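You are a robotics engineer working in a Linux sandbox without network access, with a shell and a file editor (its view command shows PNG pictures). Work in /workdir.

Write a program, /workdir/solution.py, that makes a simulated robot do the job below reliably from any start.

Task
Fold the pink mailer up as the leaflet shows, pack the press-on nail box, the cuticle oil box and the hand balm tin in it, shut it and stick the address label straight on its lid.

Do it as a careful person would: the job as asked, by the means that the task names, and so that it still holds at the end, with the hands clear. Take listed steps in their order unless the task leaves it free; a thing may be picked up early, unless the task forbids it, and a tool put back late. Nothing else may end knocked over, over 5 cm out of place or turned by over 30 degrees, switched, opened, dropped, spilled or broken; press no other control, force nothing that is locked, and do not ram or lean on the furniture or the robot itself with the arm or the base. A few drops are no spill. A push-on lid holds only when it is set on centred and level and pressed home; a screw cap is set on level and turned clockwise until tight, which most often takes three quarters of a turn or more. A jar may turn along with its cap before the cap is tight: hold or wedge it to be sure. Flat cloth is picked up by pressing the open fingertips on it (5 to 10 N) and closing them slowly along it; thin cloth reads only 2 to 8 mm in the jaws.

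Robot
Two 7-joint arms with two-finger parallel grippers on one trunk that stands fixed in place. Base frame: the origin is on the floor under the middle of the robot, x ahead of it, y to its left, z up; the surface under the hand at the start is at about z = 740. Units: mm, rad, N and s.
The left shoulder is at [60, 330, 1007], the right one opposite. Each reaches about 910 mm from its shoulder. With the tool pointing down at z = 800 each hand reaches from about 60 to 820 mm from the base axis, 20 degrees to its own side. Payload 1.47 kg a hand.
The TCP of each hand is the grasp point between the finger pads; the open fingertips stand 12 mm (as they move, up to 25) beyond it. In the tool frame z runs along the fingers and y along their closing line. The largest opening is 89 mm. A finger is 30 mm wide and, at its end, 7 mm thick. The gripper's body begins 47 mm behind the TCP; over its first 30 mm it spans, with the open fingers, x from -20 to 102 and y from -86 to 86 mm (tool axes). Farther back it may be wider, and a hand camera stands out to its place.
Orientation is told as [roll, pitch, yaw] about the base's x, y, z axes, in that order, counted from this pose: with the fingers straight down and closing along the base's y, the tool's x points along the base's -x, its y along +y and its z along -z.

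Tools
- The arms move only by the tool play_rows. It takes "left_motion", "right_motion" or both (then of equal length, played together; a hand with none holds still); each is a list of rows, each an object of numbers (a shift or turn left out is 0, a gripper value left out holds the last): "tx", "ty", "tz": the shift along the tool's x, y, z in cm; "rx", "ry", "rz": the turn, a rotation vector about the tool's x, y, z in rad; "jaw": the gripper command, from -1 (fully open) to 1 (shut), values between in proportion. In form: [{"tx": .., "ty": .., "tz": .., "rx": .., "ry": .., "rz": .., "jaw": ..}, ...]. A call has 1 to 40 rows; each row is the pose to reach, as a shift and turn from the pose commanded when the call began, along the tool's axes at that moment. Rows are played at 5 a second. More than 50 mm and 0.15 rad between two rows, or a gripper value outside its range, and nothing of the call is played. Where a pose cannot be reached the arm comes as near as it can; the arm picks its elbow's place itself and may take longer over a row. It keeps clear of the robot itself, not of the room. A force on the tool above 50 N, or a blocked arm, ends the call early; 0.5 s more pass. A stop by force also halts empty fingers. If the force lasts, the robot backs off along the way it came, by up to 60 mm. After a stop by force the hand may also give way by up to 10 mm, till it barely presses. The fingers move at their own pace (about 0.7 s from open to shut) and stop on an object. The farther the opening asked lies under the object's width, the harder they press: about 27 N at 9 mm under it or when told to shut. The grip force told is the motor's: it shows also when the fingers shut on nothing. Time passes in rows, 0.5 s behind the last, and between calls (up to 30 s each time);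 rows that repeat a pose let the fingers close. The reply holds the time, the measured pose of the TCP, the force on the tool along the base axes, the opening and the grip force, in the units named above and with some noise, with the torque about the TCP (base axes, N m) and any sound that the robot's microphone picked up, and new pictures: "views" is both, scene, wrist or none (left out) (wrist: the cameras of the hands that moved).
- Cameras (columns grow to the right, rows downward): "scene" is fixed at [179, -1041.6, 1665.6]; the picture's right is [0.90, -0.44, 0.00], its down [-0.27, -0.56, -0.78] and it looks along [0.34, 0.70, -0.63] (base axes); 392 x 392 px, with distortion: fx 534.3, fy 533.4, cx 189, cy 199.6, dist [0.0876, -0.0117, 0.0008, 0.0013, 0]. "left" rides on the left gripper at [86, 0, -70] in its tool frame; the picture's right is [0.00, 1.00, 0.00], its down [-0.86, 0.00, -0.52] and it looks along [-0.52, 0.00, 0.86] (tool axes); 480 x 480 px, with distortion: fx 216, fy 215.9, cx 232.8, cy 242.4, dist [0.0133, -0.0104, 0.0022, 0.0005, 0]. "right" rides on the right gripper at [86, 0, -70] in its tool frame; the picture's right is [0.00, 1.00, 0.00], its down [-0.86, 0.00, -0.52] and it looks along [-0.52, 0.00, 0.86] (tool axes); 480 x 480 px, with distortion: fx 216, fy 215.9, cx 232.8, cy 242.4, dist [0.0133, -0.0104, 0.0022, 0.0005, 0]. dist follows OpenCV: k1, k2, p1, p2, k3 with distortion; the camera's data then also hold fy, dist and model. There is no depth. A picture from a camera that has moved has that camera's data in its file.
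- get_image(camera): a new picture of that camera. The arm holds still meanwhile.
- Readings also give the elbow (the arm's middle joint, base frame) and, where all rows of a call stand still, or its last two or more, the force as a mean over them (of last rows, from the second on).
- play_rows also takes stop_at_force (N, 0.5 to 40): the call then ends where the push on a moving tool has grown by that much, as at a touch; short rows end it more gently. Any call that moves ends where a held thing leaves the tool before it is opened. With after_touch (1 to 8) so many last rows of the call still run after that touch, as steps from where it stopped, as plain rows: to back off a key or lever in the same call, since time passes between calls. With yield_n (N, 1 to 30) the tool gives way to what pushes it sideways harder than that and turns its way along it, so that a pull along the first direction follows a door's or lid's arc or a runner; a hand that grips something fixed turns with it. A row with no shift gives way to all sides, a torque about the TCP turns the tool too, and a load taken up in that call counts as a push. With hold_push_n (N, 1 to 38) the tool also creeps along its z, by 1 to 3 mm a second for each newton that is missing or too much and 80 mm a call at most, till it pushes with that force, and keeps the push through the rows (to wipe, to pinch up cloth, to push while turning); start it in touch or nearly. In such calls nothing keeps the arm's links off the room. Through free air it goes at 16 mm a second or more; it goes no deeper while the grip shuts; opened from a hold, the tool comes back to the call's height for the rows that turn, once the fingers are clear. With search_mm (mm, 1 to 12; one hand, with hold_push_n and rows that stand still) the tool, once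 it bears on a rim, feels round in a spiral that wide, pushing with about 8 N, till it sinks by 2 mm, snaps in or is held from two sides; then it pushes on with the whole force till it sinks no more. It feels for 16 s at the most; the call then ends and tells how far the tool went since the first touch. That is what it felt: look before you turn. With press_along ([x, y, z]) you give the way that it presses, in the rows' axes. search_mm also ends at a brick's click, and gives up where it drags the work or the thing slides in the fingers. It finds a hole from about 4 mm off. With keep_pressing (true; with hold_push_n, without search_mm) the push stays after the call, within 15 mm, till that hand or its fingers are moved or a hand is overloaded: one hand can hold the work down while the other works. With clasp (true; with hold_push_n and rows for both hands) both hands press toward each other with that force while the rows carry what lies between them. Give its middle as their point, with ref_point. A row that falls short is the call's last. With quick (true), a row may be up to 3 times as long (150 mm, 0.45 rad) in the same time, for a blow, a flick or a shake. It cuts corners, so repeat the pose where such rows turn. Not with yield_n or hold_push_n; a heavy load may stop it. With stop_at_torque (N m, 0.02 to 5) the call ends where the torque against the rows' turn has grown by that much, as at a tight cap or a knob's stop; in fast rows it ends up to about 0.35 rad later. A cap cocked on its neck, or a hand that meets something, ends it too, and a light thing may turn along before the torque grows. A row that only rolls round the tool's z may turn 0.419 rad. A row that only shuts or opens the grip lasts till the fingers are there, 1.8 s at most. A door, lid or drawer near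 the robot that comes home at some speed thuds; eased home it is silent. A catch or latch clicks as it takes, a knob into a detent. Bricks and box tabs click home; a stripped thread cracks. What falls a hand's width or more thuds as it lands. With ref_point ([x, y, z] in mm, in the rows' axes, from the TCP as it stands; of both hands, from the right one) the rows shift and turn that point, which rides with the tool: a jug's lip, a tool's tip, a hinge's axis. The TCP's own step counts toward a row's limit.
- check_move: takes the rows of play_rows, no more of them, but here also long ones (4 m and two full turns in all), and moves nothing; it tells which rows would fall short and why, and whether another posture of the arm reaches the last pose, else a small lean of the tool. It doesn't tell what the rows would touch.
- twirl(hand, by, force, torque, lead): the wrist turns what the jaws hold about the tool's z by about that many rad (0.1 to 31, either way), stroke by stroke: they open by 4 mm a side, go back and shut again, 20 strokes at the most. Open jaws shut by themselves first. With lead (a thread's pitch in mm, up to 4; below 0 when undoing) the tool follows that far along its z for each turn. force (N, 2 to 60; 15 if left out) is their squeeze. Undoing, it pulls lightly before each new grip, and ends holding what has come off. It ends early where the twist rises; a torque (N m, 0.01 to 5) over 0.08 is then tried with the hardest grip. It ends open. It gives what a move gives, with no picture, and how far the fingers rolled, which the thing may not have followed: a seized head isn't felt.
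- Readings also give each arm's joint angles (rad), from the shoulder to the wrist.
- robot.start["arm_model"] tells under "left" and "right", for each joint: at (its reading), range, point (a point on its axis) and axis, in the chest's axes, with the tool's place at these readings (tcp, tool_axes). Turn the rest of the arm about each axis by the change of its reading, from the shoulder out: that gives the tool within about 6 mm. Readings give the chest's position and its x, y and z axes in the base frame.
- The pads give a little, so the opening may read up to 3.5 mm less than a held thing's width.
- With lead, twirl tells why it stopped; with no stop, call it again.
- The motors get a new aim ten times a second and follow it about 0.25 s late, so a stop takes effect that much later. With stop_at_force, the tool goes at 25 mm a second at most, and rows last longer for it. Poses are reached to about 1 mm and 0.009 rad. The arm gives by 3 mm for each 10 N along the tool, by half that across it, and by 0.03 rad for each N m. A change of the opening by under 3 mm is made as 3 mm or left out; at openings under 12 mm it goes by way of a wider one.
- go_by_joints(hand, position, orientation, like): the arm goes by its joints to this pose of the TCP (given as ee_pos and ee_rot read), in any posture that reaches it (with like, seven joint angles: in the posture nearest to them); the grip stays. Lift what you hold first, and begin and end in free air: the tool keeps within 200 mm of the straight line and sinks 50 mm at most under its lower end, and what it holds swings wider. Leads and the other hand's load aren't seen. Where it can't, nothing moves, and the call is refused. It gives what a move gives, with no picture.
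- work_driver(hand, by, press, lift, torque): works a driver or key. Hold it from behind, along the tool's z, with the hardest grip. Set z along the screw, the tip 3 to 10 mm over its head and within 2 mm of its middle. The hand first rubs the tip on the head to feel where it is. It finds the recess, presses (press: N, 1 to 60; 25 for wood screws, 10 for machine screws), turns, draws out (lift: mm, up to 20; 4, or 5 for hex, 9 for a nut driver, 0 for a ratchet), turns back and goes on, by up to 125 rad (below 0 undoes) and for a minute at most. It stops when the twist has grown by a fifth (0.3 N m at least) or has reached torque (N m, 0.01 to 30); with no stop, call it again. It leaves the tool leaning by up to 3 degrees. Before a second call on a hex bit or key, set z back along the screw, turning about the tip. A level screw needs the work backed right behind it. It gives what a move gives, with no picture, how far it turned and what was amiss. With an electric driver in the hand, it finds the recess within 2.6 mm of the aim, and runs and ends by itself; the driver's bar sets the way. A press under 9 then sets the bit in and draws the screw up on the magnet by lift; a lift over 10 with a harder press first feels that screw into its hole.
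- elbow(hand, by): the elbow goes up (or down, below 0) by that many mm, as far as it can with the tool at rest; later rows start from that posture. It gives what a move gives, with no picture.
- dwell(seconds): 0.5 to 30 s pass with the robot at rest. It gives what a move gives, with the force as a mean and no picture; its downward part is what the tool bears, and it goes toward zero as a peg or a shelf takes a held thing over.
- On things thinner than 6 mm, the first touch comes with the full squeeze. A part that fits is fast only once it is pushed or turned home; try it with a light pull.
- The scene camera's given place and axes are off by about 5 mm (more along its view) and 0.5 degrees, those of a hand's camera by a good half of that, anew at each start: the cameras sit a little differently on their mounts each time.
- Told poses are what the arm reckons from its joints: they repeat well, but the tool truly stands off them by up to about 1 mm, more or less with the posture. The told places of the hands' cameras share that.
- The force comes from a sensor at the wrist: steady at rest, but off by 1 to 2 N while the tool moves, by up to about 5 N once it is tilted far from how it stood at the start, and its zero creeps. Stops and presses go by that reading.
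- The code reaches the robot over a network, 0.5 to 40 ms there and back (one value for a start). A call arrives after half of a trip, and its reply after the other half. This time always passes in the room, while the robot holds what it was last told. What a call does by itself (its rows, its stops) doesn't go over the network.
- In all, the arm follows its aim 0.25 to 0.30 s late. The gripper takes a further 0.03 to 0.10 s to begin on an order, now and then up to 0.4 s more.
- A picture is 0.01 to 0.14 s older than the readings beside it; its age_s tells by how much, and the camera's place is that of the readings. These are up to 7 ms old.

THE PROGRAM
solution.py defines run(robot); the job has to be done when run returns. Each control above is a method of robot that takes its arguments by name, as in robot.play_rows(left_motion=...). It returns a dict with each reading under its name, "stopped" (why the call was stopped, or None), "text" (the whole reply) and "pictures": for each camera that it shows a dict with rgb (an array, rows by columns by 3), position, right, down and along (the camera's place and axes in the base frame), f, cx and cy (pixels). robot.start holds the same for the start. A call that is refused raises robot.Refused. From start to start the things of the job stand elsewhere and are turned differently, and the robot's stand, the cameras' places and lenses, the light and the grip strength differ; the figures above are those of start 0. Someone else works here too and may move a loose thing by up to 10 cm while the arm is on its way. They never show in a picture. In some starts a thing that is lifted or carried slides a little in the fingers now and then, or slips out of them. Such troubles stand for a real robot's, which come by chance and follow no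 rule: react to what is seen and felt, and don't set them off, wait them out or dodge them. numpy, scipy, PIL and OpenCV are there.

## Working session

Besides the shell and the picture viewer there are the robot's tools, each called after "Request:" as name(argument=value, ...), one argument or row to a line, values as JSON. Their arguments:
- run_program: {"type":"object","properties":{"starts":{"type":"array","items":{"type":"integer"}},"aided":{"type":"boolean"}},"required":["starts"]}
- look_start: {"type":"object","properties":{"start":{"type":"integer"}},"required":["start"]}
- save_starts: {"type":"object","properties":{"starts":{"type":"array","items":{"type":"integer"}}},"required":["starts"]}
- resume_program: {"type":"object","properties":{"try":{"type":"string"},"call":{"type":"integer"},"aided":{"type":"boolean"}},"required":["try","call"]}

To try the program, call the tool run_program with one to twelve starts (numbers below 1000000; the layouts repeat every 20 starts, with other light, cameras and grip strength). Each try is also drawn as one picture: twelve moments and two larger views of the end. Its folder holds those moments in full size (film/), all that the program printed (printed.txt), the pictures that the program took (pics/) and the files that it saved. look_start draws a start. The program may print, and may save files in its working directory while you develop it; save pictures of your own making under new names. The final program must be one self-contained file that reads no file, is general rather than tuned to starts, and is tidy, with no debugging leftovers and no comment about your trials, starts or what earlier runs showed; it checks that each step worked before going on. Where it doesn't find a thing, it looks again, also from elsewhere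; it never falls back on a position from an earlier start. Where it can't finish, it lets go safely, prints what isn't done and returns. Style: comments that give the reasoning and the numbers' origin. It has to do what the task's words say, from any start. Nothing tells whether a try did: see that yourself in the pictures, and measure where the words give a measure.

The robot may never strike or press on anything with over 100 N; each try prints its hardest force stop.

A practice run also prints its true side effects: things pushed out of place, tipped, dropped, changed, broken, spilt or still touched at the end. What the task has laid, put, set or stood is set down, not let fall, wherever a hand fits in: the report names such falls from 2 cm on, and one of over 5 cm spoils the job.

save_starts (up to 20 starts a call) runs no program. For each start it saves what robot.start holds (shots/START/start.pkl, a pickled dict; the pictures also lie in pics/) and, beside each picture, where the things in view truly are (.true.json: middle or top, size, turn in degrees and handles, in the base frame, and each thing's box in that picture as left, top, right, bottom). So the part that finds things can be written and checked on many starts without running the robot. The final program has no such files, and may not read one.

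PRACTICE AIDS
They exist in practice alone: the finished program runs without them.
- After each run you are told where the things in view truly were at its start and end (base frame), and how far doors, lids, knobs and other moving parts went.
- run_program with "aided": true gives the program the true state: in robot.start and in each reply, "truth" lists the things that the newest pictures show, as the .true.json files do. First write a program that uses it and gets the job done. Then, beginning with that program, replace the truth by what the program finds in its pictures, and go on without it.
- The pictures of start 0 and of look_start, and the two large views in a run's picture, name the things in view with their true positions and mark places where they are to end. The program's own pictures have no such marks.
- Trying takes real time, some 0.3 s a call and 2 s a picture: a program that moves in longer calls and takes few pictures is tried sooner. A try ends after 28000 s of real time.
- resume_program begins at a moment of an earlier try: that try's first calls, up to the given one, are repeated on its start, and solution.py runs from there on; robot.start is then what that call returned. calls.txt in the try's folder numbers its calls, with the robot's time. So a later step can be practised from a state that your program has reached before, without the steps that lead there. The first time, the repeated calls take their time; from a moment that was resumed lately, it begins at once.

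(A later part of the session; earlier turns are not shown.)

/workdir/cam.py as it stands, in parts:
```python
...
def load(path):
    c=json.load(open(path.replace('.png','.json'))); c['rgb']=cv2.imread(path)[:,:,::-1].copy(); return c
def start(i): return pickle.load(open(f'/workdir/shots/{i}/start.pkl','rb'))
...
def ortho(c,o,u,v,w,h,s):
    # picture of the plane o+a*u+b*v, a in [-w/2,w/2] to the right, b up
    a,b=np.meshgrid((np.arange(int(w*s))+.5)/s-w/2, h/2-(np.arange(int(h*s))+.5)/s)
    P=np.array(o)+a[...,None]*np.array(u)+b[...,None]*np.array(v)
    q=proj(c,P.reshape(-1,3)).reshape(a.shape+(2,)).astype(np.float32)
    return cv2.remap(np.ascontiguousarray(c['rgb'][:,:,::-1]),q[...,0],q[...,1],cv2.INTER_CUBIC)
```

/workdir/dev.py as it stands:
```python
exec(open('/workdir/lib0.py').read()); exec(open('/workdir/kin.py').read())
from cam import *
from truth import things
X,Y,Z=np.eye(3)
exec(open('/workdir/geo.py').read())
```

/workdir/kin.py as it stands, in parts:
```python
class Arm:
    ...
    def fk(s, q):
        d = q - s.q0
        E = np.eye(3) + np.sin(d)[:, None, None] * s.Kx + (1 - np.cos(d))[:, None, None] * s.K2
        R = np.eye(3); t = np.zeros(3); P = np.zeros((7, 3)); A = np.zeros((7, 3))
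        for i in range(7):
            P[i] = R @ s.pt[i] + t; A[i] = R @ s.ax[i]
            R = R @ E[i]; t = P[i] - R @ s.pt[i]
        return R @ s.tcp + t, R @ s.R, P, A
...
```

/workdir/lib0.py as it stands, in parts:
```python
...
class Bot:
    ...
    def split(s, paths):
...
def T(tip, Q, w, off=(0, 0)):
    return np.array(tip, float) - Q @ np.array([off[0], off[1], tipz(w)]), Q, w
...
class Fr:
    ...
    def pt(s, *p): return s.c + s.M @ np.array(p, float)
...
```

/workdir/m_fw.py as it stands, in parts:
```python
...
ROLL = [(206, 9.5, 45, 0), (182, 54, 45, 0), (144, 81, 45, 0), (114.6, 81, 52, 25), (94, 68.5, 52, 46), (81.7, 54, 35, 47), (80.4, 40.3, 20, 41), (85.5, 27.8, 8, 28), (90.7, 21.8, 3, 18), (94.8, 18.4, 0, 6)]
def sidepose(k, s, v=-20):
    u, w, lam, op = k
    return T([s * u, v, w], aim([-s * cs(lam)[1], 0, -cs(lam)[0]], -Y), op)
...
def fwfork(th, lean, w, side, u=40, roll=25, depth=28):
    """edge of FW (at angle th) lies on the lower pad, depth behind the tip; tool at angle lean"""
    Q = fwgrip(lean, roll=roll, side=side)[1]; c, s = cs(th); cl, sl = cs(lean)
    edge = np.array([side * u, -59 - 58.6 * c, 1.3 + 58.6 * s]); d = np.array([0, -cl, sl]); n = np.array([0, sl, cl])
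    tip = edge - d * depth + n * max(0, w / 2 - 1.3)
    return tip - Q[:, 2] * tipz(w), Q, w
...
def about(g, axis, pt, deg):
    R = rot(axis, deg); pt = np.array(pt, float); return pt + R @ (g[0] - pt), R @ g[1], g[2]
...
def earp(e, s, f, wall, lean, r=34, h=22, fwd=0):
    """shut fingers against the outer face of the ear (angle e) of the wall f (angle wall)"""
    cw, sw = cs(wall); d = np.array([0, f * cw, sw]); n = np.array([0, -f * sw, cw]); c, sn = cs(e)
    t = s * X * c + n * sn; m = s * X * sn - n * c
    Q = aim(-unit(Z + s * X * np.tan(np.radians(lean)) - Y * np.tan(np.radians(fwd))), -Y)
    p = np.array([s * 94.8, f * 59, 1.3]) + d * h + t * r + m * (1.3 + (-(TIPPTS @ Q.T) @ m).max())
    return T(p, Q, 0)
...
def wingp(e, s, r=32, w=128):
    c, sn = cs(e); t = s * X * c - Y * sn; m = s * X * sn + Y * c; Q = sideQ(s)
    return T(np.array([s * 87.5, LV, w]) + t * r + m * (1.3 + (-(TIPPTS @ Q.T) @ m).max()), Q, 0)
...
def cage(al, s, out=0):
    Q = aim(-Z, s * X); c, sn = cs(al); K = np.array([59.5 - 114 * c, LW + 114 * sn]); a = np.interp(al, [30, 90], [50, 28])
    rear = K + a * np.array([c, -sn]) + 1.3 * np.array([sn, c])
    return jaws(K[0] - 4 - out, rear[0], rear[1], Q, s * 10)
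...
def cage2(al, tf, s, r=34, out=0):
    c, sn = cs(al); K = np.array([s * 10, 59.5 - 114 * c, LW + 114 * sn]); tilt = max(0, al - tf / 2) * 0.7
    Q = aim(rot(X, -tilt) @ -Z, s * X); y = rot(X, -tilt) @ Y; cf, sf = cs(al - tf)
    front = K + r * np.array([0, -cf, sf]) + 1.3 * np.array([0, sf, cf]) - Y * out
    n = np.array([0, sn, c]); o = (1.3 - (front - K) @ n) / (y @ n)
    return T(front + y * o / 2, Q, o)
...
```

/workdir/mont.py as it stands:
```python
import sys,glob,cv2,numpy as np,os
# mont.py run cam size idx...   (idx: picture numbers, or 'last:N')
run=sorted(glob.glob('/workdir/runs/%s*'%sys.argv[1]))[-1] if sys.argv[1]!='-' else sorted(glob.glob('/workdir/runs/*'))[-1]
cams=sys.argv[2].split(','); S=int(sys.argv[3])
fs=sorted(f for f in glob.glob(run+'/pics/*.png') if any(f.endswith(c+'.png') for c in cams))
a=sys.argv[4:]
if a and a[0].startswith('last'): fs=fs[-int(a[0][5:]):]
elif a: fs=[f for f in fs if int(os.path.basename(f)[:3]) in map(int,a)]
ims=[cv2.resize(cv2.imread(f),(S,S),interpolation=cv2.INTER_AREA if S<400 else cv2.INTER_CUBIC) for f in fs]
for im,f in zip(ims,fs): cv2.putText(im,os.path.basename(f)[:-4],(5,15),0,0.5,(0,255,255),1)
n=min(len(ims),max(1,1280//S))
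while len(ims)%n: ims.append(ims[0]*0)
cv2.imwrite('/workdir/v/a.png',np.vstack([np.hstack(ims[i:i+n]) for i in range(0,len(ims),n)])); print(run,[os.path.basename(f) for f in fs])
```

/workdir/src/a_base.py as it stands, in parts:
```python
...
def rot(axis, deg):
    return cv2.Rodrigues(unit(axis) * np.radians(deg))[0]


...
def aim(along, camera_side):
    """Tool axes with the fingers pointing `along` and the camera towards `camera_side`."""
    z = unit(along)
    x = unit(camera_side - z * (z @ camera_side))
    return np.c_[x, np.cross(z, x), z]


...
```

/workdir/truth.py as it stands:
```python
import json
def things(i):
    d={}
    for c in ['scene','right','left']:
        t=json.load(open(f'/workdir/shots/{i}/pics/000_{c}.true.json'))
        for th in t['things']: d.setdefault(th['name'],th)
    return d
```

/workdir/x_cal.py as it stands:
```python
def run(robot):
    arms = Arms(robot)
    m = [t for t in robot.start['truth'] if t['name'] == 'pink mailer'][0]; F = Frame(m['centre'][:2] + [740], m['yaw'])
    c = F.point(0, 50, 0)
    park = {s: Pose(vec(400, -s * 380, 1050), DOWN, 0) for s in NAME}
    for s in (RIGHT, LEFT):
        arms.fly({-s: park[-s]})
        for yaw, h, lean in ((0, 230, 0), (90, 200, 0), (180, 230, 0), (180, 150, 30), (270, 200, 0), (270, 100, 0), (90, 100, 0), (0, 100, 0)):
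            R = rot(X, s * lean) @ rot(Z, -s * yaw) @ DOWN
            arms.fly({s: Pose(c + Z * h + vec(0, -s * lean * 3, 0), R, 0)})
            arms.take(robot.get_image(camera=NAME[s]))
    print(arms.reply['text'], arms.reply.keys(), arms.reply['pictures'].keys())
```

Request:
run_program(
  starts=[0,5],
  aided=true,
)

```text
start 0: the program ran to its end; ended at 52 s after 34 calls; force stops 0; side effects: none; picture: runs/055_start0/film.png
truly, at the start (base frame, mm): pink mailer middle [543.0, -113.0, 741.0], turned -74.0 degrees; press-on nail box middle [511.0, 213.0, 748.0], turned -100.0 degrees; pink mailer inside top [546.0, -112.0, 743.0], turned -74.0 degrees; cuticle oil box middle [623.0, 210.0, 750.0], turned 48.0 degrees; hand balm tin middle [696.0, 126.0, 749.0], turned -86.0 degrees; address label middle [532.0, -436.0, 815.0], turned -99.0 degrees; pink mailer right outer wall middle [579.0, -236.0, 741.0], turned to -0.0 degrees (shut 90.0, open 0.0); pink mailer right front ear middle [493.0, -254.0, 741.0], turned to -0.0 degrees (shut 90.0, open 0.0); pink mailer right wall top middle [588.0, -267.0, 741.0], turned to 0.0 degrees (shut 90.0, open 0.0); pink mailer right inner wall middle [597.0, -298.0, 741.0], turned to 0.0 degrees (shut 90.0, open 0.0); pink mailer right back ear middle [660.0, -205.0, 741.0], turned to 0.0 degrees (shut 90.0, open 0.0); pink mailer front wall middle [458.0, -138.0, 741.0], turned to 0.0 degrees (shut 90.0, open 0.0); label feeder middle [583.0, -443.0, 777.0], turned -99.0 degrees; pink mailer back wall middle [628.0, -88.0, 741.0], turned to -0.0 degrees (shut 90.0, open 0.0); pink mailer left inner wall middle [488.0, 72.0, 741.0], turned to 0.0 degrees (shut 90.0, open 0.0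); pink mailer left wall top middle [497.0, 41.0, 741.0], turned to 0.0 degrees (shut 90.0, open 0.0)
truly, at the end (base frame, mm): pink mailer middle [543.0, -113.0, 741.0], turned -74.0 degrees; pink mailer inside top [546.0, -112.0, 743.0], turned -74.0 degrees; cuticle oil box middle [623.0, 210.0, 750.0], turned 48.0 degrees; hand balm tin middle [696.0, 126.0, 749.0], turned -86.0 degrees; address label middle [532.0, -436.0, 815.0], turned -99.0 degrees; pink mailer back wall middle [628.0, -88.0, 741.0], turned to -0.0 degrees (shut 90.0, open 0.0); pink mailer lid middle [711.0, -64.0, 741.0], turned to -0.0 degrees (shut 90.0, open 0.0); pink mailer left back ear middle [592.0, 28.0, 741.0], turned to 0.0 degrees (shut 90.0, open 0.0); pink mailer right back ear middle [660.0, -205.0, 741.0], turned to 0.0 degrees (shut 90.0, open 0.0); pink mailer left outer wall middle [507.0, 10.0, 741.0], turned to -0.0 degrees (shut 90.0, open 0.0); pink mailer right outer wall middle [579.0, -236.0, 741.0], turned to -0.0 degrees (shut 90.0, open 0.0); pink mailer front wall middle [458.0, -138.0, 741.0], turned to 0.0 degrees (shut 90.0, open 0.0); pink mailer left lid wing middle [681.0, 41.0, 741.0], turned to 0.0 degrees (shut 90.0, open 0.0); pink mailer right lid wing middle [743.0, -168.0, 741.0], turned to 0.0 degrees (shut 90.0, open 0.0); pink mailer left wall top middle [497.0, 41.0, 741.0], turned to 0.0 degrees (shut 90.0, open 0.0); pink mailer right wall top middle [588.0, -267.0, 741.0], turned to 0.0 degrees (shut 90.0, open 0.0)
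truly, parts that move: pink mailer right outer wall turns from 90 (shut) to 0 (open) degrees: -0 at the start, -0 to -0 on the way, -0 at the end; pink mailer right front ear turns from 90 (shut) to 0 (open) degrees: -0 at the start, -0 to -0 on the way, -0 at the end; pink mailer right wall top turns from 90 (shut) to 0 (open) degrees: 0 at the start, 0 to 0 on the way, 0 at the end; pink mailer right inner wall turns from 90 (shut) to 0 (open) degrees: 0 at the start, 0 to 0 on the way, 0 at the end; pink mailer right back ear turns from 90 (shut) to 0 (open) degrees: 0 at the start, 0 to 0 on the way, 0 at the end; pink mailer front wall turns from 90 (shut) to 0 (open) degrees: 0 at the start, 0 to 0 on the way, 0 at the end; pink mailer back wall turns from 90 (shut) to 0 (open) degrees: -0 at the start, -0 to -0 on the way, -0 at the end; pink mailer left inner wall turns from 90 (shut) to 0 (open) degrees: 0 at the start, 0 to 0 on the way, 0 at the end
taken dict_keys(['stopped', 'text', 'taken', 'truth', 'pictures']) dict_keys(['left'])

start 5: the program ran to its end; ended at 38 s after 34 calls; force stops 0; side effects: none; picture: runs/055_start5/film.png
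truly, at the start (base frame, mm): pink mailer middle [541.0, 91.0, 741.0], turned -83.0 degrees; press-on nail box middle [512.0, 423.0, 748.0], turned 52.0 degrees; pink mailer inside top [545.0, 91.0, 743.0], turned -83.0 degrees; cuticle oil box middle [616.0, 423.0, 750.0], turned 5.0 degrees; hand balm tin middle [719.0, 356.0, 749.0], turned -84.0 degrees; address label middle [590.0, -250.0, 815.0], turned -82.0 degrees; pink mailer right front ear middle [468.0, -39.0, 741.0], turned to -0.0 degrees (shut 90.0, open 0.0); pink mailer right wall top middle [559.0, -69.0, 741.0], turned to 0.0 degrees (shut 90.0, open 0.0); pink mailer right inner wall middle [563.0, -101.0, 741.0], turned to 0.0 degrees (shut 90.0, open 0.0); pink mailer right outer wall middle [555.0, -36.0, 741.0], turned to -0.0 degrees (shut 90.0, open 0.0); pink mailer front wall middle [453.0, 81.0, 741.0], turned to 0.0 degrees (shut 90.0, open 0.0); label feeder middle [641.0, -242.0, 777.0], turned -82.0 degrees; pink mailer right back ear middle [641.0, -20.0, 741.0], turned to 0.0 degrees (shut 90.0, open 0.0); pink mailer left inner wall middle [519.0, 283.0, 741.0], turned to 0.0 degrees (shut 90.0, open 0.0); pink mailer left wall top middle [523.0, 251.0, 741.0], turned to 0.0 degrees (shut 90.0, open 0.0); pink mailer back wall middle [629.0, 101.0, 741.0], turned to -0.0 degrees (shut 90.0, open 0.0)
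truly, at the end (base frame, mm): pink mailer middle [541.0, 91.0, 741.0], turned -83.0 degrees; pink mailer inside top [545.0, 91.0, 743.0], turned -83.0 degrees; cuticle oil box middle [616.0, 423.0, 750.0], turned 5.0 degrees; hand balm tin middle [719.0, 356.0, 749.0], turned -84.0 degrees; address label middle [590.0, -250.0, 815.0], turned -82.0 degrees; pink mailer back wall middle [629.0, 101.0, 741.0], turned to -0.0 degrees (shut 90.0, open 0.0); pink mailer lid middle [715.0, 111.0, 741.0], turned to -0.0 degrees (shut 90.0, open 0.0); pink mailer right back ear middle [641.0, -20.0, 741.0], turned to 0.0 degrees (shut 90.0, open 0.0); pink mailer left back ear middle [614.0, 221.0, 741.0], turned to 0.0 degrees (shut 90.0, open 0.0); pink mailer right outer wall middle [555.0, -36.0, 741.0], turned to -0.0 degrees (shut 90.0, open 0.0); pink mailer left outer wall middle [526.0, 218.0, 741.0], turned to -0.0 degrees (shut 90.0, open 0.0); pink mailer front wall middle [453.0, 81.0, 741.0], turned to 0.0 degrees (shut 90.0, open 0.0); pink mailer right lid wing middle [729.0, 3.0, 741.0], turned to 0.0 degrees (shut 90.0, open 0.0); pink mailer left lid wing middle [704.0, 219.0, 741.0], turned to 0.0 degrees (shut 90.0, open 0.0); pink mailer right wall top middle [559.0, -69.0, 741.0], turned to 0.0 degrees (shut 90.0, open 0.0); pink mailer left wall top middle [523.0, 251.0, 741.0], turned to 0.0 degrees (shut 90.0, open 0.0)
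truly, parts that move: pink mailer right front ear turns from 90 (shut) to 0 (open) degrees: -0 at the start, -0 to -0 on the way, -0 at the end; pink mailer right wall top turns from 90 (shut) to 0 (open) degrees: 0 at the start, 0 to 0 on the way, 0 at the end; pink mailer right inner wall turns from 90 (shut) to 0 (open) degrees: 0 at the start, 0 to 0 on the way, 0 at the end; pink mailer right outer wall turns from 90 (shut) to 0 (open) degrees: -0 at the start, -0 to -0 on the way, -0 at the end; pink mailer front wall turns from 90 (shut) to 0 (open) degrees: 0 at the start, 0 to 0 on the way, 0 at the end; pink mailer right back ear turns from 90 (shut) to 0 (open) degrees: 0 at the start, 0 to 0 on the way, 0 at the end; pink mailer left inner wall turns from 90 (shut) to 0 (open) degrees: 0 at the start, 0 to 0 on the way, 0 at the end; pink mailer left wall top turns from 90 (shut) to 0 (open) degrees: 0 at the start, 0 to 0 on the way, 0 at the end
taken dict_keys(['stopped', 'text', 'taken', 'truth', 'pictures']) dict_keys(['left'])
```

```bash
cd /workdir; python3 mont.py 055_start5 left,right 320 last:8; cat runs/055_start5/pics/$(ls runs/055_start5/pics | tail -2 | head -1)
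```

```text
/workdir/runs/055_start5 ['024_left.png', '026_left.png', '029_left.png', '031_left.png', '033_left.png', '035_left.png', '037_left.png', '039_left.png']
{"position": [503.3, 97.0, 910.2], "right": [-0.0003, 1.0, -0.0025], "down": [0.8554, 0.0016, 0.5181], "along": [0.5181, -0.002, -0.8554], "f": 216.0, "cx": 232.8, "cy": 242.4, "fy": 215.9, "dist": [0.0133, -0.0104, 0.0022, 0.0005, 0], "model": "radial", "age_s": 0.024}
```

View /workdir/v/a.png

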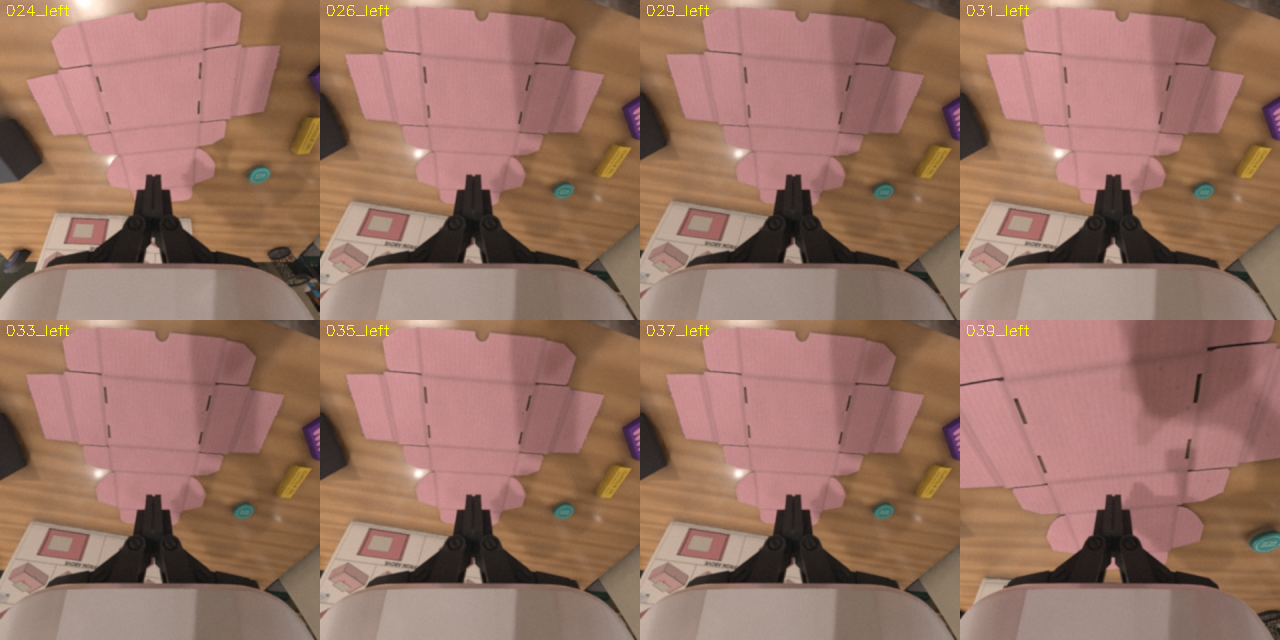

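```bash
cd /workdir; cat > src/z_dev.py <<'EOF'


# ---- development only
import pickle
np.set_printoptions(precision=1, suppress=True, linewidth=170)
class Logged:
    def __init__(s, r):
        s.r = r; s.start = r.start; s.Refused = r.Refused; s.n = 0; s.truth = {t['name']: t for t in r.start.get('truth', [])}; s.f = open('log.txt', 'w')
    def __getattr__(s, name):
        def call(**kw):
            out = getattr(s.r, name)(**kw); s.n += 1
            s.fresh = {t['name']: t for t in out.get('truth', [])}; s.truth.update(s.fresh)
            notes = [l[:230] for l in out['text'].split('\n') if not l.startswith(('time', 'left_', 'right_', 'chest', 'left joints allow', 'right joints allow', 'stops so far', 'taken'))]
            s.f.write('#%d %s t=%s %s %s %s\n' % (s.n, name, out.get('time'), {k[0]: len(v) for k, v in kw.items() if k.endswith('motion')}, {k: v for k, v in kw.items() if not k.endswith('motion') and k != 'press_along'}, ('!! ' + ' | '.join(notes)) if notes else ''))
            if 'left_ee_pos' in out:
                for h in ('left', 'right'):
                    s.f.write('      %s p %s F %s w %.1f q %s\n' % (h[0], np.array(out[h + '_ee_pos']), np.array(out[h + '_force']).round().astype(int), out[h + '_grip_width'], np.degrees(out[h + '_joint angles']).round().astype(int)))
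            s.f.flush()
            return out
        return call
_run = run
def run(robot):
    global DEV
    DEV = Logged(robot); _run(DEV)
EOF
sed -i 's/arms.take(robot.get_image(camera=NAME\[s\]))/robot.get_image(camera=NAME[s])/; /print(arms.reply/d' x_cal.py; cat src/a_base.py x_cal.py src/z_dev.py > solution.py
```

```text
(no output)
```

Request:
run_program(
  starts=[5],
  aided=true,
)

```text
start 5: the program ran to its end; ended at 37 s after 34 calls; force stops 0; side effects: none; picture: runs/056_start5/film.png
truly, at the start (base frame, mm): pink mailer middle [541.0, 91.0, 741.0], turned -83.0 degrees; press-on nail box middle [512.0, 423.0, 748.0], turned 52.0 degrees; pink mailer inside top [545.0, 91.0, 743.0], turned -83.0 degrees; cuticle oil box middle [616.0, 423.0, 750.0], turned 5.0 degrees; hand balm tin middle [719.0, 356.0, 749.0], turned -84.0 degrees; address label middle [590.0, -250.0, 815.0], turned -82.0 degrees; pink mailer right front ear middle [468.0, -39.0, 741.0], turned to -0.0 degrees (shut 90.0, open 0.0); pink mailer right wall top middle [559.0, -69.0, 741.0], turned to 0.0 degrees (shut 90.0, open 0.0); pink mailer right inner wall middle [563.0, -101.0, 741.0], turned to 0.0 degrees (shut 90.0, open 0.0); pink mailer right outer wall middle [555.0, -36.0, 741.0], turned to -0.0 degrees (shut 90.0, open 0.0); pink mailer front wall middle [453.0, 81.0, 741.0], turned to 0.0 degrees (shut 90.0, open 0.0); label feeder middle [641.0, -242.0, 777.0], turned -82.0 degrees; pink mailer right back ear middle [641.0, -20.0, 741.0], turned to 0.0 degrees (shut 90.0, open 0.0); pink mailer left inner wall middle [519.0, 283.0, 741.0], turned to 0.0 degrees (shut 90.0, open 0.0); pink mailer left wall top middle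 [523.0, 251.0, 741.0], turned to 0.0 degrees (shut 90.0, open 0.0); pink mailer back wall middle [629.0, 101.0, 741.0], turned to -0.0 degrees (shut 90.0, open 0.0)
truly, at the end (base frame, mm): pink mailer middle [541.0, 91.0, 741.0], turned -83.0 degrees; pink mailer inside top [545.0, 91.0, 743.0], turned -83.0 degrees; cuticle oil box middle [616.0, 423.0, 750.0], turned 5.0 degrees; hand balm tin middle [719.0, 356.0, 749.0], turned -84.0 degrees; address label middle [590.0, -250.0, 815.0], turned -82.0 degrees; pink mailer back wall middle [629.0, 101.0, 741.0], turned to -0.0 degrees (shut 90.0, open 0.0); pink mailer lid middle [715.0, 111.0, 741.0], turned to -0.0 degrees (shut 90.0, open 0.0); pink mailer left back ear middle [614.0, 221.0, 741.0], turned to 0.0 degrees (shut 90.0, open 0.0); pink mailer right back ear middle [641.0, -20.0, 741.0], turned to 0.0 degrees (shut 90.0, open 0.0); pink mailer left outer wall middle [526.0, 218.0, 741.0], turned to -0.0 degrees (shut 90.0, open 0.0); pink mailer right outer wall middle [555.0, -36.0, 741.0], turned to -0.0 degrees (shut 90.0, open 0.0); pink mailer front wall middle [453.0, 81.0, 741.0], turned to 0.0 degrees (shut 90.0, open 0.0); pink mailer left lid wing middle [704.0, 219.0, 741.0], turned to 0.0 degrees (shut 90.0, open 0.0); pink mailer right lid wing middle [729.0, 3.0, 741.0], turned to 0.0 degrees (shut 90.0, open 0.0); pink mailer left wall top middle [523.0, 251.0, 741.0], turned to 0.0 degrees (shut 90.0, open 0.0); pink mailer right wall top middle [559.0, -69.0, 741.0], turned to 0.0 degrees (shut 90.0, open 0.0)
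truly, parts that move: pink mailer right front ear turns from 90 (shut) to 0 (open) degrees: -0 at the start, -0 to -0 on the way, -0 at the end; pink mailer right wall top turns from 90 (shut) to 0 (open) degrees: 0 at the start, 0 to 0 on the way, 0 at the end; pink mailer right inner wall turns from 90 (shut) to 0 (open) degrees: 0 at the start, 0 to 0 on the way, 0 at the end; pink mailer right outer wall turns from 90 (shut) to 0 (open) degrees: -0 at the start, -0 to -0 on the way, -0 at the end; pink mailer front wall turns from 90 (shut) to 0 (open) degrees: 0 at the start, 0 to 0 on the way, 0 at the end; pink mailer right back ear turns from 90 (shut) to 0 (open) degrees: 0 at the start, 0 to 0 on the way, 0 at the end; pink mailer left inner wall turns from 90 (shut) to 0 (open) degrees: 0 at the start, 0 to 0 on the way, 0 at the end; pink mailer left wall top turns from 90 (shut) to 0 (open) degrees: 0 at the start, 0 to 0 on the way, 0 at the end
```

```bash
cd /workdir; grep -v get_image runs/056_start5/log.txt | cut -c1-260 | awk '/^#/{print; h=($0~/\{.l.:/)?"l":"r"} /^ /{if($1==h)print}'
```

```text
#1 play_rows t=1.4 {'l': 3} {} 
      l p [ 399.7  380.3 1049.7] F [0 0 0] w 0.0 q [-66 -39  42 127  25  84 147]
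#2 play_rows t=3.2 {'r': 6} {} 
      r p [591.1  96.8 971. ] F [0 0 0] w 0.0 q [  36   52    9   40   -7   89 -139]
#4 play_rows t=6.2 {'r': 12} {} 
      r p [590.4  97.4 940.8] F [0 0 0] w 0.0 q [ 41  49  -3  49   2  82 -52]
#6 play_rows t=9.2 {'r': 12} {} 
      r p [591.4  96.6 970.4] F [0 1 0] w 0.0 q [ 45  51 -15  41  12  88  35]
#8 play_rows t=10.7 {'r': 4} {} 
      r p [589.6   8.  891.5] F [0 1 0] w 0.0 q [ 34  27 -10  99  43  49  -3]
#10 play_rows t=14.1 {'r': 13} {} 
      r p [590.4  97.4 940. ] F [0 0 0] w 0.0 q [ 52  52 -30  49  23  84 120]
#12 play_rows t=15.5 {'r': 3} {} 
      r p [591.   96.8 839.9] F [0 0 0] w 0.0 q [ 56  55 -31  62  27  70 117]
#14 play_rows t=21.0 {'r': 24} {} 
      r p [590.8  96.4 840.1] F [0 0 0] w 0.0 q [ 39  51   0  62   0  67 -51]
#16 play_rows t=24.0 {'r': 12} {} 
      r p [591.4  97.1 840.2] F [0 0 0] w 0.0 q [  29   52   17   62  -15   68 -135]
#18 play_rows t=28.0 {'r': 13} {} 
      r p [ 400.4 -379.1 1051.1] F [0 0 0] w 0.0 q [  25  -30  -26  128  -13   80 -175]
#19 play_rows t=30.2 {'l': 8} {} 
      l p [590.9  97.2 969.6] F [0 0 0] w 0.0 q [-104  -50  100   85   48   86  175]
#21 play_rows t=31.3 {'l': 12} {} !! left hand out of reach, approached as far as the arm can: row 2 (row 2: joint 7 at its end (1 is at the shoulder); short by 2.0 mm and 0.087 rad)
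      l p [590.1  97.4 966.8] F [0 0 0] w 0.0 q [-107  -79   70   83   81  111  175]
#23 play_rows t=32.1 {'l': 23} {} !! left hand out of reach, approached as far as the arm can: row 1 (row 1: joint 7 at its end (1 is at the shoulder); short by 0.0 mm and 0.122 rad)
      l p [590.   97.1 966.7] F [0 0 0] w 0.0 q [-109  -84   65   83   86  116  175]
#25 play_rows t=33.0 {'l': 23} {} !! left hand out of reach, approached as far as the arm can: row 1 (row 1: joint 7 at its end (1 is at the shoulder); short by 5.0 mm and 0.122 rad)
      l p [590.   97.  966.9] F [0 0 0] w 0.0 q [-109  -84   65   83   86  116  175]
#27 play_rows t=33.8 {'l': 34} {} !! left hand out of reach, approached as far as the arm can: row 1 (row 1: joint 7 at its end (1 is at the shoulder); short by 1.0 mm and 0.14 rad)
      l p [590.   97.  966.8] F [0 0 0] w 0.0 q [-109  -84   65   83   86  116  175]
#29 play_rows t=34.6 {'l': 34} {} !! left hand out of reach, approached as far as the arm can: row 1 (row 1: joint 7 at its end (1 is at the shoulder); short by 4.0 mm and 0.14 rad)
      l p [589.9  97.  966.8] F [0 0 0] w 0.0 q [-109  -84   65   83   86  116  175]
#31 play_rows t=35.5 {'l': 11} {} !! left hand out of reach, approached as far as the arm can: row 1 (row 1: joint 7 at its end (1 is at the shoulder); short by 12.0 mm and 0.122 rad)
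      l p [590.   97.  966.8] F [0 0 0] w 0.0 q [-109  -84   65   83   86  116  175]
#33 play_rows t=36.7 {'l': 3} {} 
      l p [591.1  97.3 840. ] F [0 0 0] w 0.0 q [-104  -95   74   94   94  106  164]
```

```bash
cd /workdir
cat > /tmp/reach2.py <<'EOF'
exec(open('/workdir/dev.py').read()); exec(open('/workdir/m_fw.py').read())
st=start(0); arm=Arm(st,'left')
def nominal(p,Q,q,j3=0):
    q=np.array(q,float); q[2]=j3
    for k in range(80):
        p1,Q1,P,A=arm.fk(q); e=np.r_[(p-p1)/300,cv2.Rodrigues(Q@Q1.T)[0].ravel()]
        if np.abs(e).max()<1e-3: return q,True
        J=np.vstack([np.cross(A,p1-P).T/300,A.T]); J[:,2]=0
        dq=J.T@np.linalg.solve(J@J.T+1e-3*np.eye(6),e); q+=dq*min(1,.25/np.abs(dq).max())
    return q,False
s=-1; bw=65
EF=lambda e: earp(e,s,-1,90,15)
EB=lambda e: earp(e,s,1,bw,np.interp(e,[45,100],[40,15]),r=np.interp(e,[0,60],[42,34]),h=np.interp(e,[0,60],[22,18]),fwd=np.interp(e,[45,100],[0,10]))
gm=fwfork(90,90,0,-1,roll=20,depth=26)
Hh=lambda be,fw: about(about(gm,-X,(0,-59,1.3),fw-90),-X,(0,59,1.3),be)
ST={'ears':[EF(e) for e in (-20,40,100,170)]+[EB(e) for e in (-15,40,100,170)],
 'roll':[sidepose(k,s,-15) for k in [(240,9.5,45,0)]+ROLL],
 'k1':[T([s*97,0,9],aim([0,.12,-1],-Y),30)],
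 'fork':[fwfork(t,l,w,-1,roll=20,depth=26) for t,l,w in ((90,90,0),(75,75,0),(60,60,0),(60,60,89),(30,60,89),(0,60,89))],
 'over':[Hh(t,max(90-t,-25)) for t in (0,30,60,90,120,145)],
 'wing':[wingp(e,s) for e in (-25,60,150)],
 'cage':[cage2(*k,s) [:3] if 0 else cage2(k[0],k[1],s,k[2]) for k in ((86,72,30),(70,80,32),(50,90,30),(24,106,24))]+[cage(0,s)]}
for n,path in ST.items():
    print(n)
    for x in (390,450,510):
        out=''
        for y in (-160,-80,0,80):
            F=Fr([x,y,740],rot(Z,-90)); q=np.radians([20,0,0,110,0,70,-150 if n in('ears','roll','k1') else 100]); Qs=[]; bad=0
            for g in path:
                q,ok=nominal(*F(g)[:2],q); Qs.append(np.degrees(q)); bad+=not ok
            Qs=np.array(Qs); Qs[:,6]-=360*np.round(Qs[:,6].mean()/360)
            out+=' | J4<%3d J5 %4d..%4d J6>%3d J7 %4d..%4d%s'%(Qs[:,3].max(),Qs[:,4].min(),Qs[:,4].max(),Qs[:,5].min(),Qs[:,6].min(),Qs[:,6].max(),'!' if bad else ' ')
        print(' x',x,out)
EOF
python3 /tmp/reach2.py
```

```text
ears
 x 390  | J4<144 J5    9..  82 J6> 12 J7 -219..-139  | J4<155 J5   21..  77 J6> 10 J7 -224..-155  | J4<165 J5   34..  69 J6> 10 J7  131.. 187  | J4<171 J5   35..  60 J6> 12 J7  127.. 175 
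 x 450  | J4<136 J5   11..  73 J6> 17 J7 -213..-145  | J4<146 J5   20..  70 J6> 14 J7 -219..-159  | J4<154 J5   29..  64 J6> 15 J7  135.. 185  | J4<159 J5   32..  57 J6> 16 J7  132.. 173 
 x 510  | J4<127 J5   12..  65 J6> 22 J7 -207..-149  | J4<136 J5   18..  63 J6> 20 J7 -214..-161  | J4<144 J5   25..  59 J6> 19 J7  141.. 185  | J4<148 J5   29..  53 J6> 20 J7  137.. 173 
roll
 x 390  | J4<148 J5    0.. 102 J6> 20 J7  118.. 231  | J4<152 J5    0..  93 J6> 21 J7  116.. 225  | J4<154 J5    0..  81 J6> 23 J7  114.. 216  | J4<155 J5    0..  68 J6> 25 J7  113.. 206 
 x 450  | J4<138 J5    0..  94 J6> 25 J7  123.. 226  | J4<141 J5    0..  87 J6> 25 J7  121.. 220  | J4<143 J5    0..  77 J6> 27 J7  119.. 212  | J4<144 J5    0..  67 J6> 28 J7  117.. 202 
 x 510  | J4<127 J5    0..  86 J6> 31 J7  129.. 222  | J4<129 J5    0..  81 J6> 30 J7  126.. 215  | J4<131 J5    0..  73 J6> 31 J7  124.. 208  | J4<132 J5    0..  65 J6> 31 J7  122.. 199 
k1
 x 390  | J4<123 J5  -10.. -10 J6> 29 J7 -119..-119  | J4<136 J5  -11.. -11 J6> 24 J7 -124..-124  | J4<147 J5  -12.. -12 J6> 19 J7 -133..-133  | J4<156 J5  -10.. -10 J6> 16 J7 -145..-145 
 x 450  | J4<113 J5   -9..  -9 J6> 32 J7 -125..-125  | J4<127 J5   -9..  -9 J6> 26 J7 -131..-131  | J4<137 J5   -9..  -9 J6> 22 J7 -139..-139  | J4<145 J5   -7..  -7 J6> 18 J7 -151..-151 
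 x 510  | J4<102 J5   -7..  -7 J6> 37 J7 -131..-131  | J4<116 J5   -7..  -7 J6> 30 J7 -137..-137  | J4<126 J5   -7..  -7 J6> 26 J7 -145..-145  | J4<134 J5   -5..  -5 J6> 22 J7 -155..-155 
fork
 x 390  | J4<138 J5 -113..  36 J6>  0 J7 -245..-106  | J4<154 J5   35..  53 J6>-34 J7   98.. 119  | J4<152 J5   49.. 216 J6> -2 J7  -86..  89  | J4<163 J5   48.. 189 J6>  1 J7  -66..  79 
 x 450  | J4<133 J5 -115..  33 J6>  0 J7 -248..-110  | J4<150 J5   26..  52 J6>-31 J7   91.. 116  | J4<148 J5   44.. 203 J6>  1 J7  -78..  87  | J4<156 J5   44.. 173 J6>  4 J7  -55..  77 
 x 510  | J4<124 J5   16.. 126 J6>-19 J7   12.. 121  | J4<144 J5   18..  45 J6>-26 J7   91.. 115  | J4<141 J5   39.. 188 J6> -2 J7  -67..  87  | J4<147 J5   40.. 161 J6>  3 J7  -46..  77 
over
 x 390  | J4<130 J5   21..  36 J6> 17 J7  114.. 126! | J4<142 J5   24..  44 J6> 16 J7  101.. 114  | J4<152 J5   25..  49 J6> 18 J7   89.. 105  | J4<160 J5   25..  48 J6> 22 J7   79..  99 
 x 450  | J4<122 J5   21..  33 J6> 22 J7  111.. 123! | J4<134 J5   23..  40 J6> 21 J7   99.. 116! | J4<143 J5   24..  44 J6> 22 J7   87.. 113! | J4<150 J5   24..  44 J6> 25 J7   77.. 103 
 x 510  | J4<112 J5   20..  30 J6> 27 J7  109.. 121! | J4<124 J5   22..  36 J6> 26 J7   98.. 118! | J4<133 J5   23..  39 J6> 26 J7   87.. 111! | J4<139 J5   23..  40 J6> 29 J7   77.. 104!
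wing
 x 390  | J4<132 J5   70..  76 J6> 33 J7   63..  66  | J4<139 J5   66..  73 J6> 39 J7   58..  61  | J4<143 J5   61..  67 J6> 46 J7   54..  56  | J4<144 J5   54..  59 J6> 54 J7   49..  52 
 x 450  | J4<122 J5   65..  70 J6> 37 J7   65..  68  | J4<128 J5   62..  68 J6> 42 J7   60..  63  | J4<131 J5   58..  64 J6> 49 J7   55..  58  | J4<132 J5   53..  58 J6> 56 J7   50..  53 
 x 510  | J4<109 J5   60..  65 J6> 41 J7   68..  72  | J4<115 J5   58..  63 J6> 46 J7   63..  66  | J4<118 J5   55..  60 J6> 52 J7   58..  61  | J4<120 J5   51..  56 J6> 58 J7   53..  57 
cage
 x 390  | J4<104 J5    0..  24 J6> 48 J7  134.. 148! | J4<120 J5    0..  20 J6> 42 J7  126.. 143  | J4<134 J5    0..  17 J6> 38 J7  119.. 137  | J4<145 J5    0..  13 J6> 36 J7  112.. 128 
 x 450  | J4< 94 J5    0..  22 J6> 51 J7  133.. 143! | J4<111 J5    0..  20 J6> 45 J7  126.. 138! | J4<125 J5    0..  16 J6> 40 J7  119.. 131  | J4<135 J5    0..  12 J6> 37 J7  111.. 123 
 x 510  | J4< 82 J5    0..  21 J6> 56 J7  130.. 138! | J4<100 J5    0..  19 J6> 49 J7  125.. 133! | J4<114 J5    0..  16 J6> 44 J7  118.. 127! | J4<124 J5    0..  12 J6> 40 J7  111.. 119 
```

```bash
cd /workdir; for r in 027 031 032 033 041; do echo == $r; awk '/^t=/{split($0,a," "); h=($0~/left/ && $0!~/right/)?"left":(($0~/right/ && $0!~/left/)?"right":"both")} /^    /{ if($1==h||h=="both"){ match($0,/p \[[^]]*\]/); p=substr($0,RSTART,RLENGTH); match($0,/q \[.*/); print substr($1,1,1),p,substr($0,RSTART)} }' runs/${r}_start0/log.txt | sed 's/\. */ /g; s/  */ /g' | awk 'NR%2==1' | cut -c1-90 | paste - - | column -t -s$'\t' | head -22; done
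```

```text
== 027
== 031
== 032
== 033
== 041bash: column: command not found
bash: column: command not found
bash: column: command not found
bash: column: command not found
bash: column: command not found
```

```bash
cd /workdir; python3 - <<'EOF'
import pickle,numpy as np
for r in ('027','031','032','033'):
    print('==',r); f=open(f'runs/{r}_start0/paths.pkl','rb'); out=[]
    try:
        while True:
            d=pickle.load(f)
            for h,(q0,c,path,q1,st) in d.items(): out.append('%s %s %s'%(h[0],' '.join('%d'%x for x in path[-1][0]),str(np.degrees(q1).round().astype(int).tolist()).replace(',','')))
    except EOFError: pass
    out=out[::2]
    for i in range(0,len(out),3): print(' | '.join('%-52s'%o for o in out[i:i+3]))
EOF
```

```text
== 027
l 480 250 950 [19 -7 -8 128 -1 59 102]               | r 571 -104 763 [4 35 21 107 -19 42 110]              | r 503 -113 789 [7 22 19 125 -12 35 129]             
r 515 -115 803 [5 21 21 120 -11 40 119]              | r 500 -113 760 [9 25 17 123 -14 32 127]              | r 506 -112 790 [8 21 18 123 -12 36 125]             
l 400 -73 817 [97 24 -51 140 -35 -13 176]            | l 383 -62 777 [98 31 -48 144 -19 -21 168]            | l 433 -72 801 [82 26 -34 138 -12 -14 153]           
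l 418 -68 796 [8 25 36 127 -1 17 132]                | l 331 -67 797 [9 16 43 140 5 11 135]                 | r 497 -179 773 [-12 29 23 116 16 53 92]             
l 469 -67 913 [0 17 43 113 6 41 126]                 | r 507 -341 886 [-24 18 16 108 13 76 79]              | l 544 -67 885 [5 45 37 77 2 69 128]                 
l 469 -67 920 [-1 17 44 114 5 40 127]                | l 331 -67 796 [114 26 -60 134 71 34 89]             
== 031
l 382 -25 797 [-3 19 46 139 4 15 126]                | r 352 -191 786 [69 -11 -51 163 16 20 -175]           | r 408 -191 846 [84 -25 -71 151 -16 35 -152]         
r 529 -246 794 [104 -68 -106 125 -38 43 -161]        | r 485 -136 789 [130 -35 -115 138 -55 22 -120]        | r 449 -226 850 [88 -52 -89 146 -41 38 -147]         
r 467 -165 826 [84 12 -64 137 31 37 87]              | l 381 -24 792 [-3 19 46 139 4 15 126]                | l 352 64 856 [-5 -12 44 149 36 35 -170]             
l 407 62 786 [-5 13 39 143 14 19 -161]               | l 465 115 837 [-69 64 80 138 -45 31 -140]            | l 525 83 782 [-53 69 69 124 -48 29 -141]            
l 464 66 780 [27 27 -15 130 -90 -30 -66]             | l 377 -87 854 [83 48 -52 84 -144 -60 52]             | l 379 -89 773 [83 48 -52 84 -144 -60 52]            
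== 032
r 381 -132 853 [54 -13 -29 153 23 32 96]             | r 381 -112 796 [61 1 -30 151 47 25 79]               | l 381 -4 849 [-17 6 60 140 21 25 114]               
l 353 30 856 [-14 -8 57 145 34 34 -165]              | l 408 28 786 [-8 18 45 139 1 19 -147]                | l 471 82 824 [-53 39 72 139 7 19 -175]              
l 531 50 769 [-39 56 59 123 -18 18 -159]             | l 479 33 790 [-32 38 57 133 -23 12 -142]             | l 467 2 850 [19 15 19 121 2 38 125]                 
l 437 1 815 [21 16 19 128 1 30 127]                  | r 381 -167 853 [49 -16 -30 155 20 33 93]             | r 437 -194 773 [135 -17 -119 146 -42 25 -128]       
l 440 10 856 [19 11 19 128 4 35 125]                 | l 424 182 817 [-91 93 81 145 -67 53 -138]            | l 424 146 766 [-84 94 72 142 -76 45 -134]           
r 437 -191 773 [135 -17 -119 146 -42 25 -127]        | l 424 64 838 [-70 91 83 141 -78 44 -117]             | l 425 15 822 [-63 96 77 138 -85 36 -114]            
l 425 -8 802 [-41 77 85 127 -80 58 -96]              | l 425 -10 788 [-28 70 83 118 -75 71 -93]             | l 425 -7 778 [-26 69 82 117 -75 73 -93]             
l 425 -2 778 [-26 69 81 117 -74 73 -93]              | l 425 -2 836 [-28 65 88 116 -69 78 -94]              | l 425 -2 864 [-28 64 90 115 -66 79 -96]             
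== 033
l 426 -2 864 [-28 63 91 115 -65 80 -96]              | l 426 -2 784 [-26 68 81 117 -74 73 -93]              | r 438 -192 859 [90 -19 -70 145 -32 40 -135]         
l 436 107 784 [-47 67 85 129 -74 72 -101]            | l 436 112 784 [-52 69 85 132 -76 68 -103]            | r 436 -230 766 [91 -72 -110 143 -46 36 -162]        
l 436 107 784 [-47 67 85 129 -74 72 -101]            | r 436 -148 838 [98 -68 -99 146 -44 32 -147]          | r 436 -99 822 [107 -72 -106 144 -46 23 -147]        
r 436 -75 802 [130 -42 -106 138 -46 30 -123]         | r 436 -75 797 [138 -37 -108 134 -46 37 -118]         | r 436 -73 780 [150 -36 -115 128 -48 46 -112]        
r 436 -76 778 [150 -36 -116 129 -49 45 -112]         | r 436 -81 778 [149 -36 -115 129 -49 45 -112]         | l 436 107 904 [-51 61 102 125 -60 83 -105]          
```

```bash
cd /workdir; cat > /tmp/reach3.py <<'EOF'
src=open('/tmp/reach2.py').read(); exec(src[:src.index('for n,path in ST')])
def swivels(p,Q,q):
    out=[]
    for j3 in (60,75,90,105,120):
        q,ok=nominal(p,Q,q,np.radians(j3))
        if ok: out.append(q.copy())
    q=out[0] if out else q
    for j3 in (45,30,15,0):
        q,ok=nominal(p,Q,q,np.radians(j3))
        if ok: out.append(q.copy())
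    return out
def sweep(p,Q,q):
    # follow the self-motion both ways
    q,ok=nominal(p,Q,q,q[2]); out=[]
    if not ok: return []
    for sg in (1,-1):
        r=q.copy(); n0=None
        for k in range(45):
            p1,Q1,P,A=arm.fk(r); J=np.vstack([np.cross(A,p1-P).T/300,A.T]); n=np.linalg.svd(J)[2][-1]
            n=n*(np.sign(n@n0) if n0 is not None else sg); n0=n
            e=np.r_[(p-p1)/300,cv2.Rodrigues(Q@Q1.T)[0].ravel()]; r=r+0.12*n+np.linalg.pinv(J)@e
            if P[3][2]<900: break
            out.append(r.copy())
    return out
for n in ('ears','roll'):
    print(n,'   y= -160 -80 0 80 160; for yaw -90 | -75')
    for x in (390,450,510):
        out=''
        for yaw in (-90,-75):
          for y in (-160,-80,0,80,160):
            F=Fr([x,y,740],rot(Z,yaw)); ms=[]
            for g in ST[n][::2]+ST[n][-1:]:
                Qs=sweep(*F(g)[:2],np.radians([-30,40,60,135,-20,30,-150]))
                ms.append(max([np.degrees(np.minimum(q-arm.lim[:,0],arm.lim[:,1]-q).min()) for q in Qs] or [-99]))
            out+=' %4d'%min(ms)
          out+='  |'
        print(' x',x,out)
EOF
time python3 /tmp/reach3.py; python3 - <<'EOF'
exec(open('/workdir/dev.py').read())
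E=json.load(open('/workdir/edges.json'))
print('i   E   ym | feeder LF corner (x-E,y) LB corner | nail (x-E,y) oil tin')
for i in range(20):
    t=things(i); e=E[str(i)]; L=Fr(t['address label']['centre'],rot(Z,t['address label']['yaw']))
    a,b=L.pt(-60,-8,0),L.pt(-60,110,0); f=lambda n:'(%3d %4d)'%(t[n]['centre'][0]-e,t[n]['centre'][1]) if n in t else '    -     '
    print('%2d %d %4d %4d %4d| (%3d %4d) (%3d %4d) |'%(i,e,t['pink mailer']['centre'][0]-e,t['pink mailer']['centre'][1],t['pink mailer']['yaw'],a[0]-e,a[1],b[0]-e,b[1]),f('press-on nail box'),f('cuticle oil box'),f('hand balm tin'), 'J7',np.degrees([start(i)[h+'_joint angles'][6] for h in ('left','right')]).round())
EOF
```

```text
ears    y= -160 -80 0 80 160; for yaw -90 | -75
 x 390    42   27   21   15   14  |   42   27   17    8    4  |
 x 450    44   39   28   25   19  |   48   36   25   19   16  |
 x 510    38   34   29   23   17  |   56   45   36   27   26  |
roll    y= -160 -80 0 80 160; for yaw -90 | -75
 x 390    31   28   -5   -4    7  |  -26  -16  -14    7    8  |
 x 450    40   31   22   14    8  |  -99  -24  -11    1   -4  |
 x 510    36   28   21   15    8  |   -7  -99   32   25   17  |
i   E   ym | feeder LF corner (x-E,y) LB corner | nail (x-E,y) oil tin
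 0 381  162 -113  -74| (152 -375) (269 -393) | (130  213) (242  210) (315  126) J7 [-149. -150.]
 1 425  166 -167 -109| (187 -374) (304 -386) | (148  176) (243  158) (340  102) J7 [-150. -139.]
 2 328  161  -63  -96| (137 -334) (254 -320) | (140  258) (229  268) (312  169) J7 [-145. -140.]
 3 383  170   11  -81| (133 -265) (237 -208) | (133  360) (232  373) (330  284) J7 [ 157. -141.]
 4 377  175 -115  -78| (178 -368) (295 -378) | (167  143) (253  234) (329  119) J7 [-153. -140.]
 5 378  163   91  -83| (195 -191) (312 -175) | (134  423) (238  423) (341  356) J7 [ 156. -149.]
 6 380  170  -32  -98| (156 -279) (273 -291) | (136  259) (220  323) (318  213) J7 [-157. -151.]
 7 330  176   24  -70| (187 -234) (305 -224) | (113  340) (219  312) (309  301) J7 [-134. -148.]
 8 333  169  -87  -93| (198 -376) (316 -380) | (136  211) (244  215) (305  133) J7 [-148. -138.]
 9 377  179  -98  -97| (143 -335) (261 -337) | (131  201) (231  197) (309  189) J7 [-155. -139.]
10 429  163 -117 -112| (232 -366) (347 -393) | (159  176) (235  184) (308  145) J7 [-151. -152.]
11 375  191  -60 -103| (155 -335) (273 -335) | (131  219) (220  239) (327  168) J7 [-152. -138.]
12 327  160  -73  -73| (184 -331) (302 -323) | (188  199) (244  279) (336  185) J7 [-155. -139.]
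13 380  187   63  -85| (136 -197) (248 -159) | (116  374) (232  409) (336  350) J7 [ 127. -149.]
14 376  182   16  -91| (222 -283) (339 -293) | (117  326) (239  331) (319  258) J7 [-155. -150.]
15 378  184   -9  -59| (159 -250) (275 -229) | (141  304) (254  285) (317  259) J7 [-133. -149.]
16 330  166   41  -95| (165 -196) (280 -169) | (132  344) (245  414) (296  315) J7 [ 156. -147.]
17 380  180   21 -110| (201 -248) (317 -224) | (119  339) (240  318) (326  291) J7 [-164. -141.]
18 334  154    1  -76| (125 -299) (239 -267) | (141  316) (228  261) (297  247) J7 [-156. -140.]
19 327  180 -167  -57| (157 -377) (273 -398) | (124  178) (228  234) (312  122) J7 [ 141. -139.]
real	0m5.135s
user	0m4.688s
sys	0m0.080s
```

```bash
cd /workdir; cat > /tmp/orth.py <<'EOF'
from cam import *
import glob
from scipy.spatial.transform import Rotation as Rot
R=Rot.from_euler('z',-74,degrees=True).as_matrix()
fs=sorted(glob.glob('runs/055_start0/pics/*right.png')); print(fs)
a=ortho(load(fs[6]),np.array([543,-113,742.6])+R@[-110,85,0],R[:,0],R[:,1],260,430,2.3)
b=ortho(load(fs[7]),np.array([543,-113,742.6])+R@[110,85,0],R[:,0],R[:,1],260,430,2.3)
cv2.imwrite('v/a.png',np.hstack([a,b]))
EOF
PYTHONPATH=. python3 /tmp/orth.py
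```

```text
Traceback (most recent call last):
  File "/tmp/orth.py", line 1, in <module>
    from cam import *
  File "/workdir/cam.py", line 1, in <module>
    import numpy as np, cv2, json, pickle
ModuleNotFoundError: No module named 'cv2'
```

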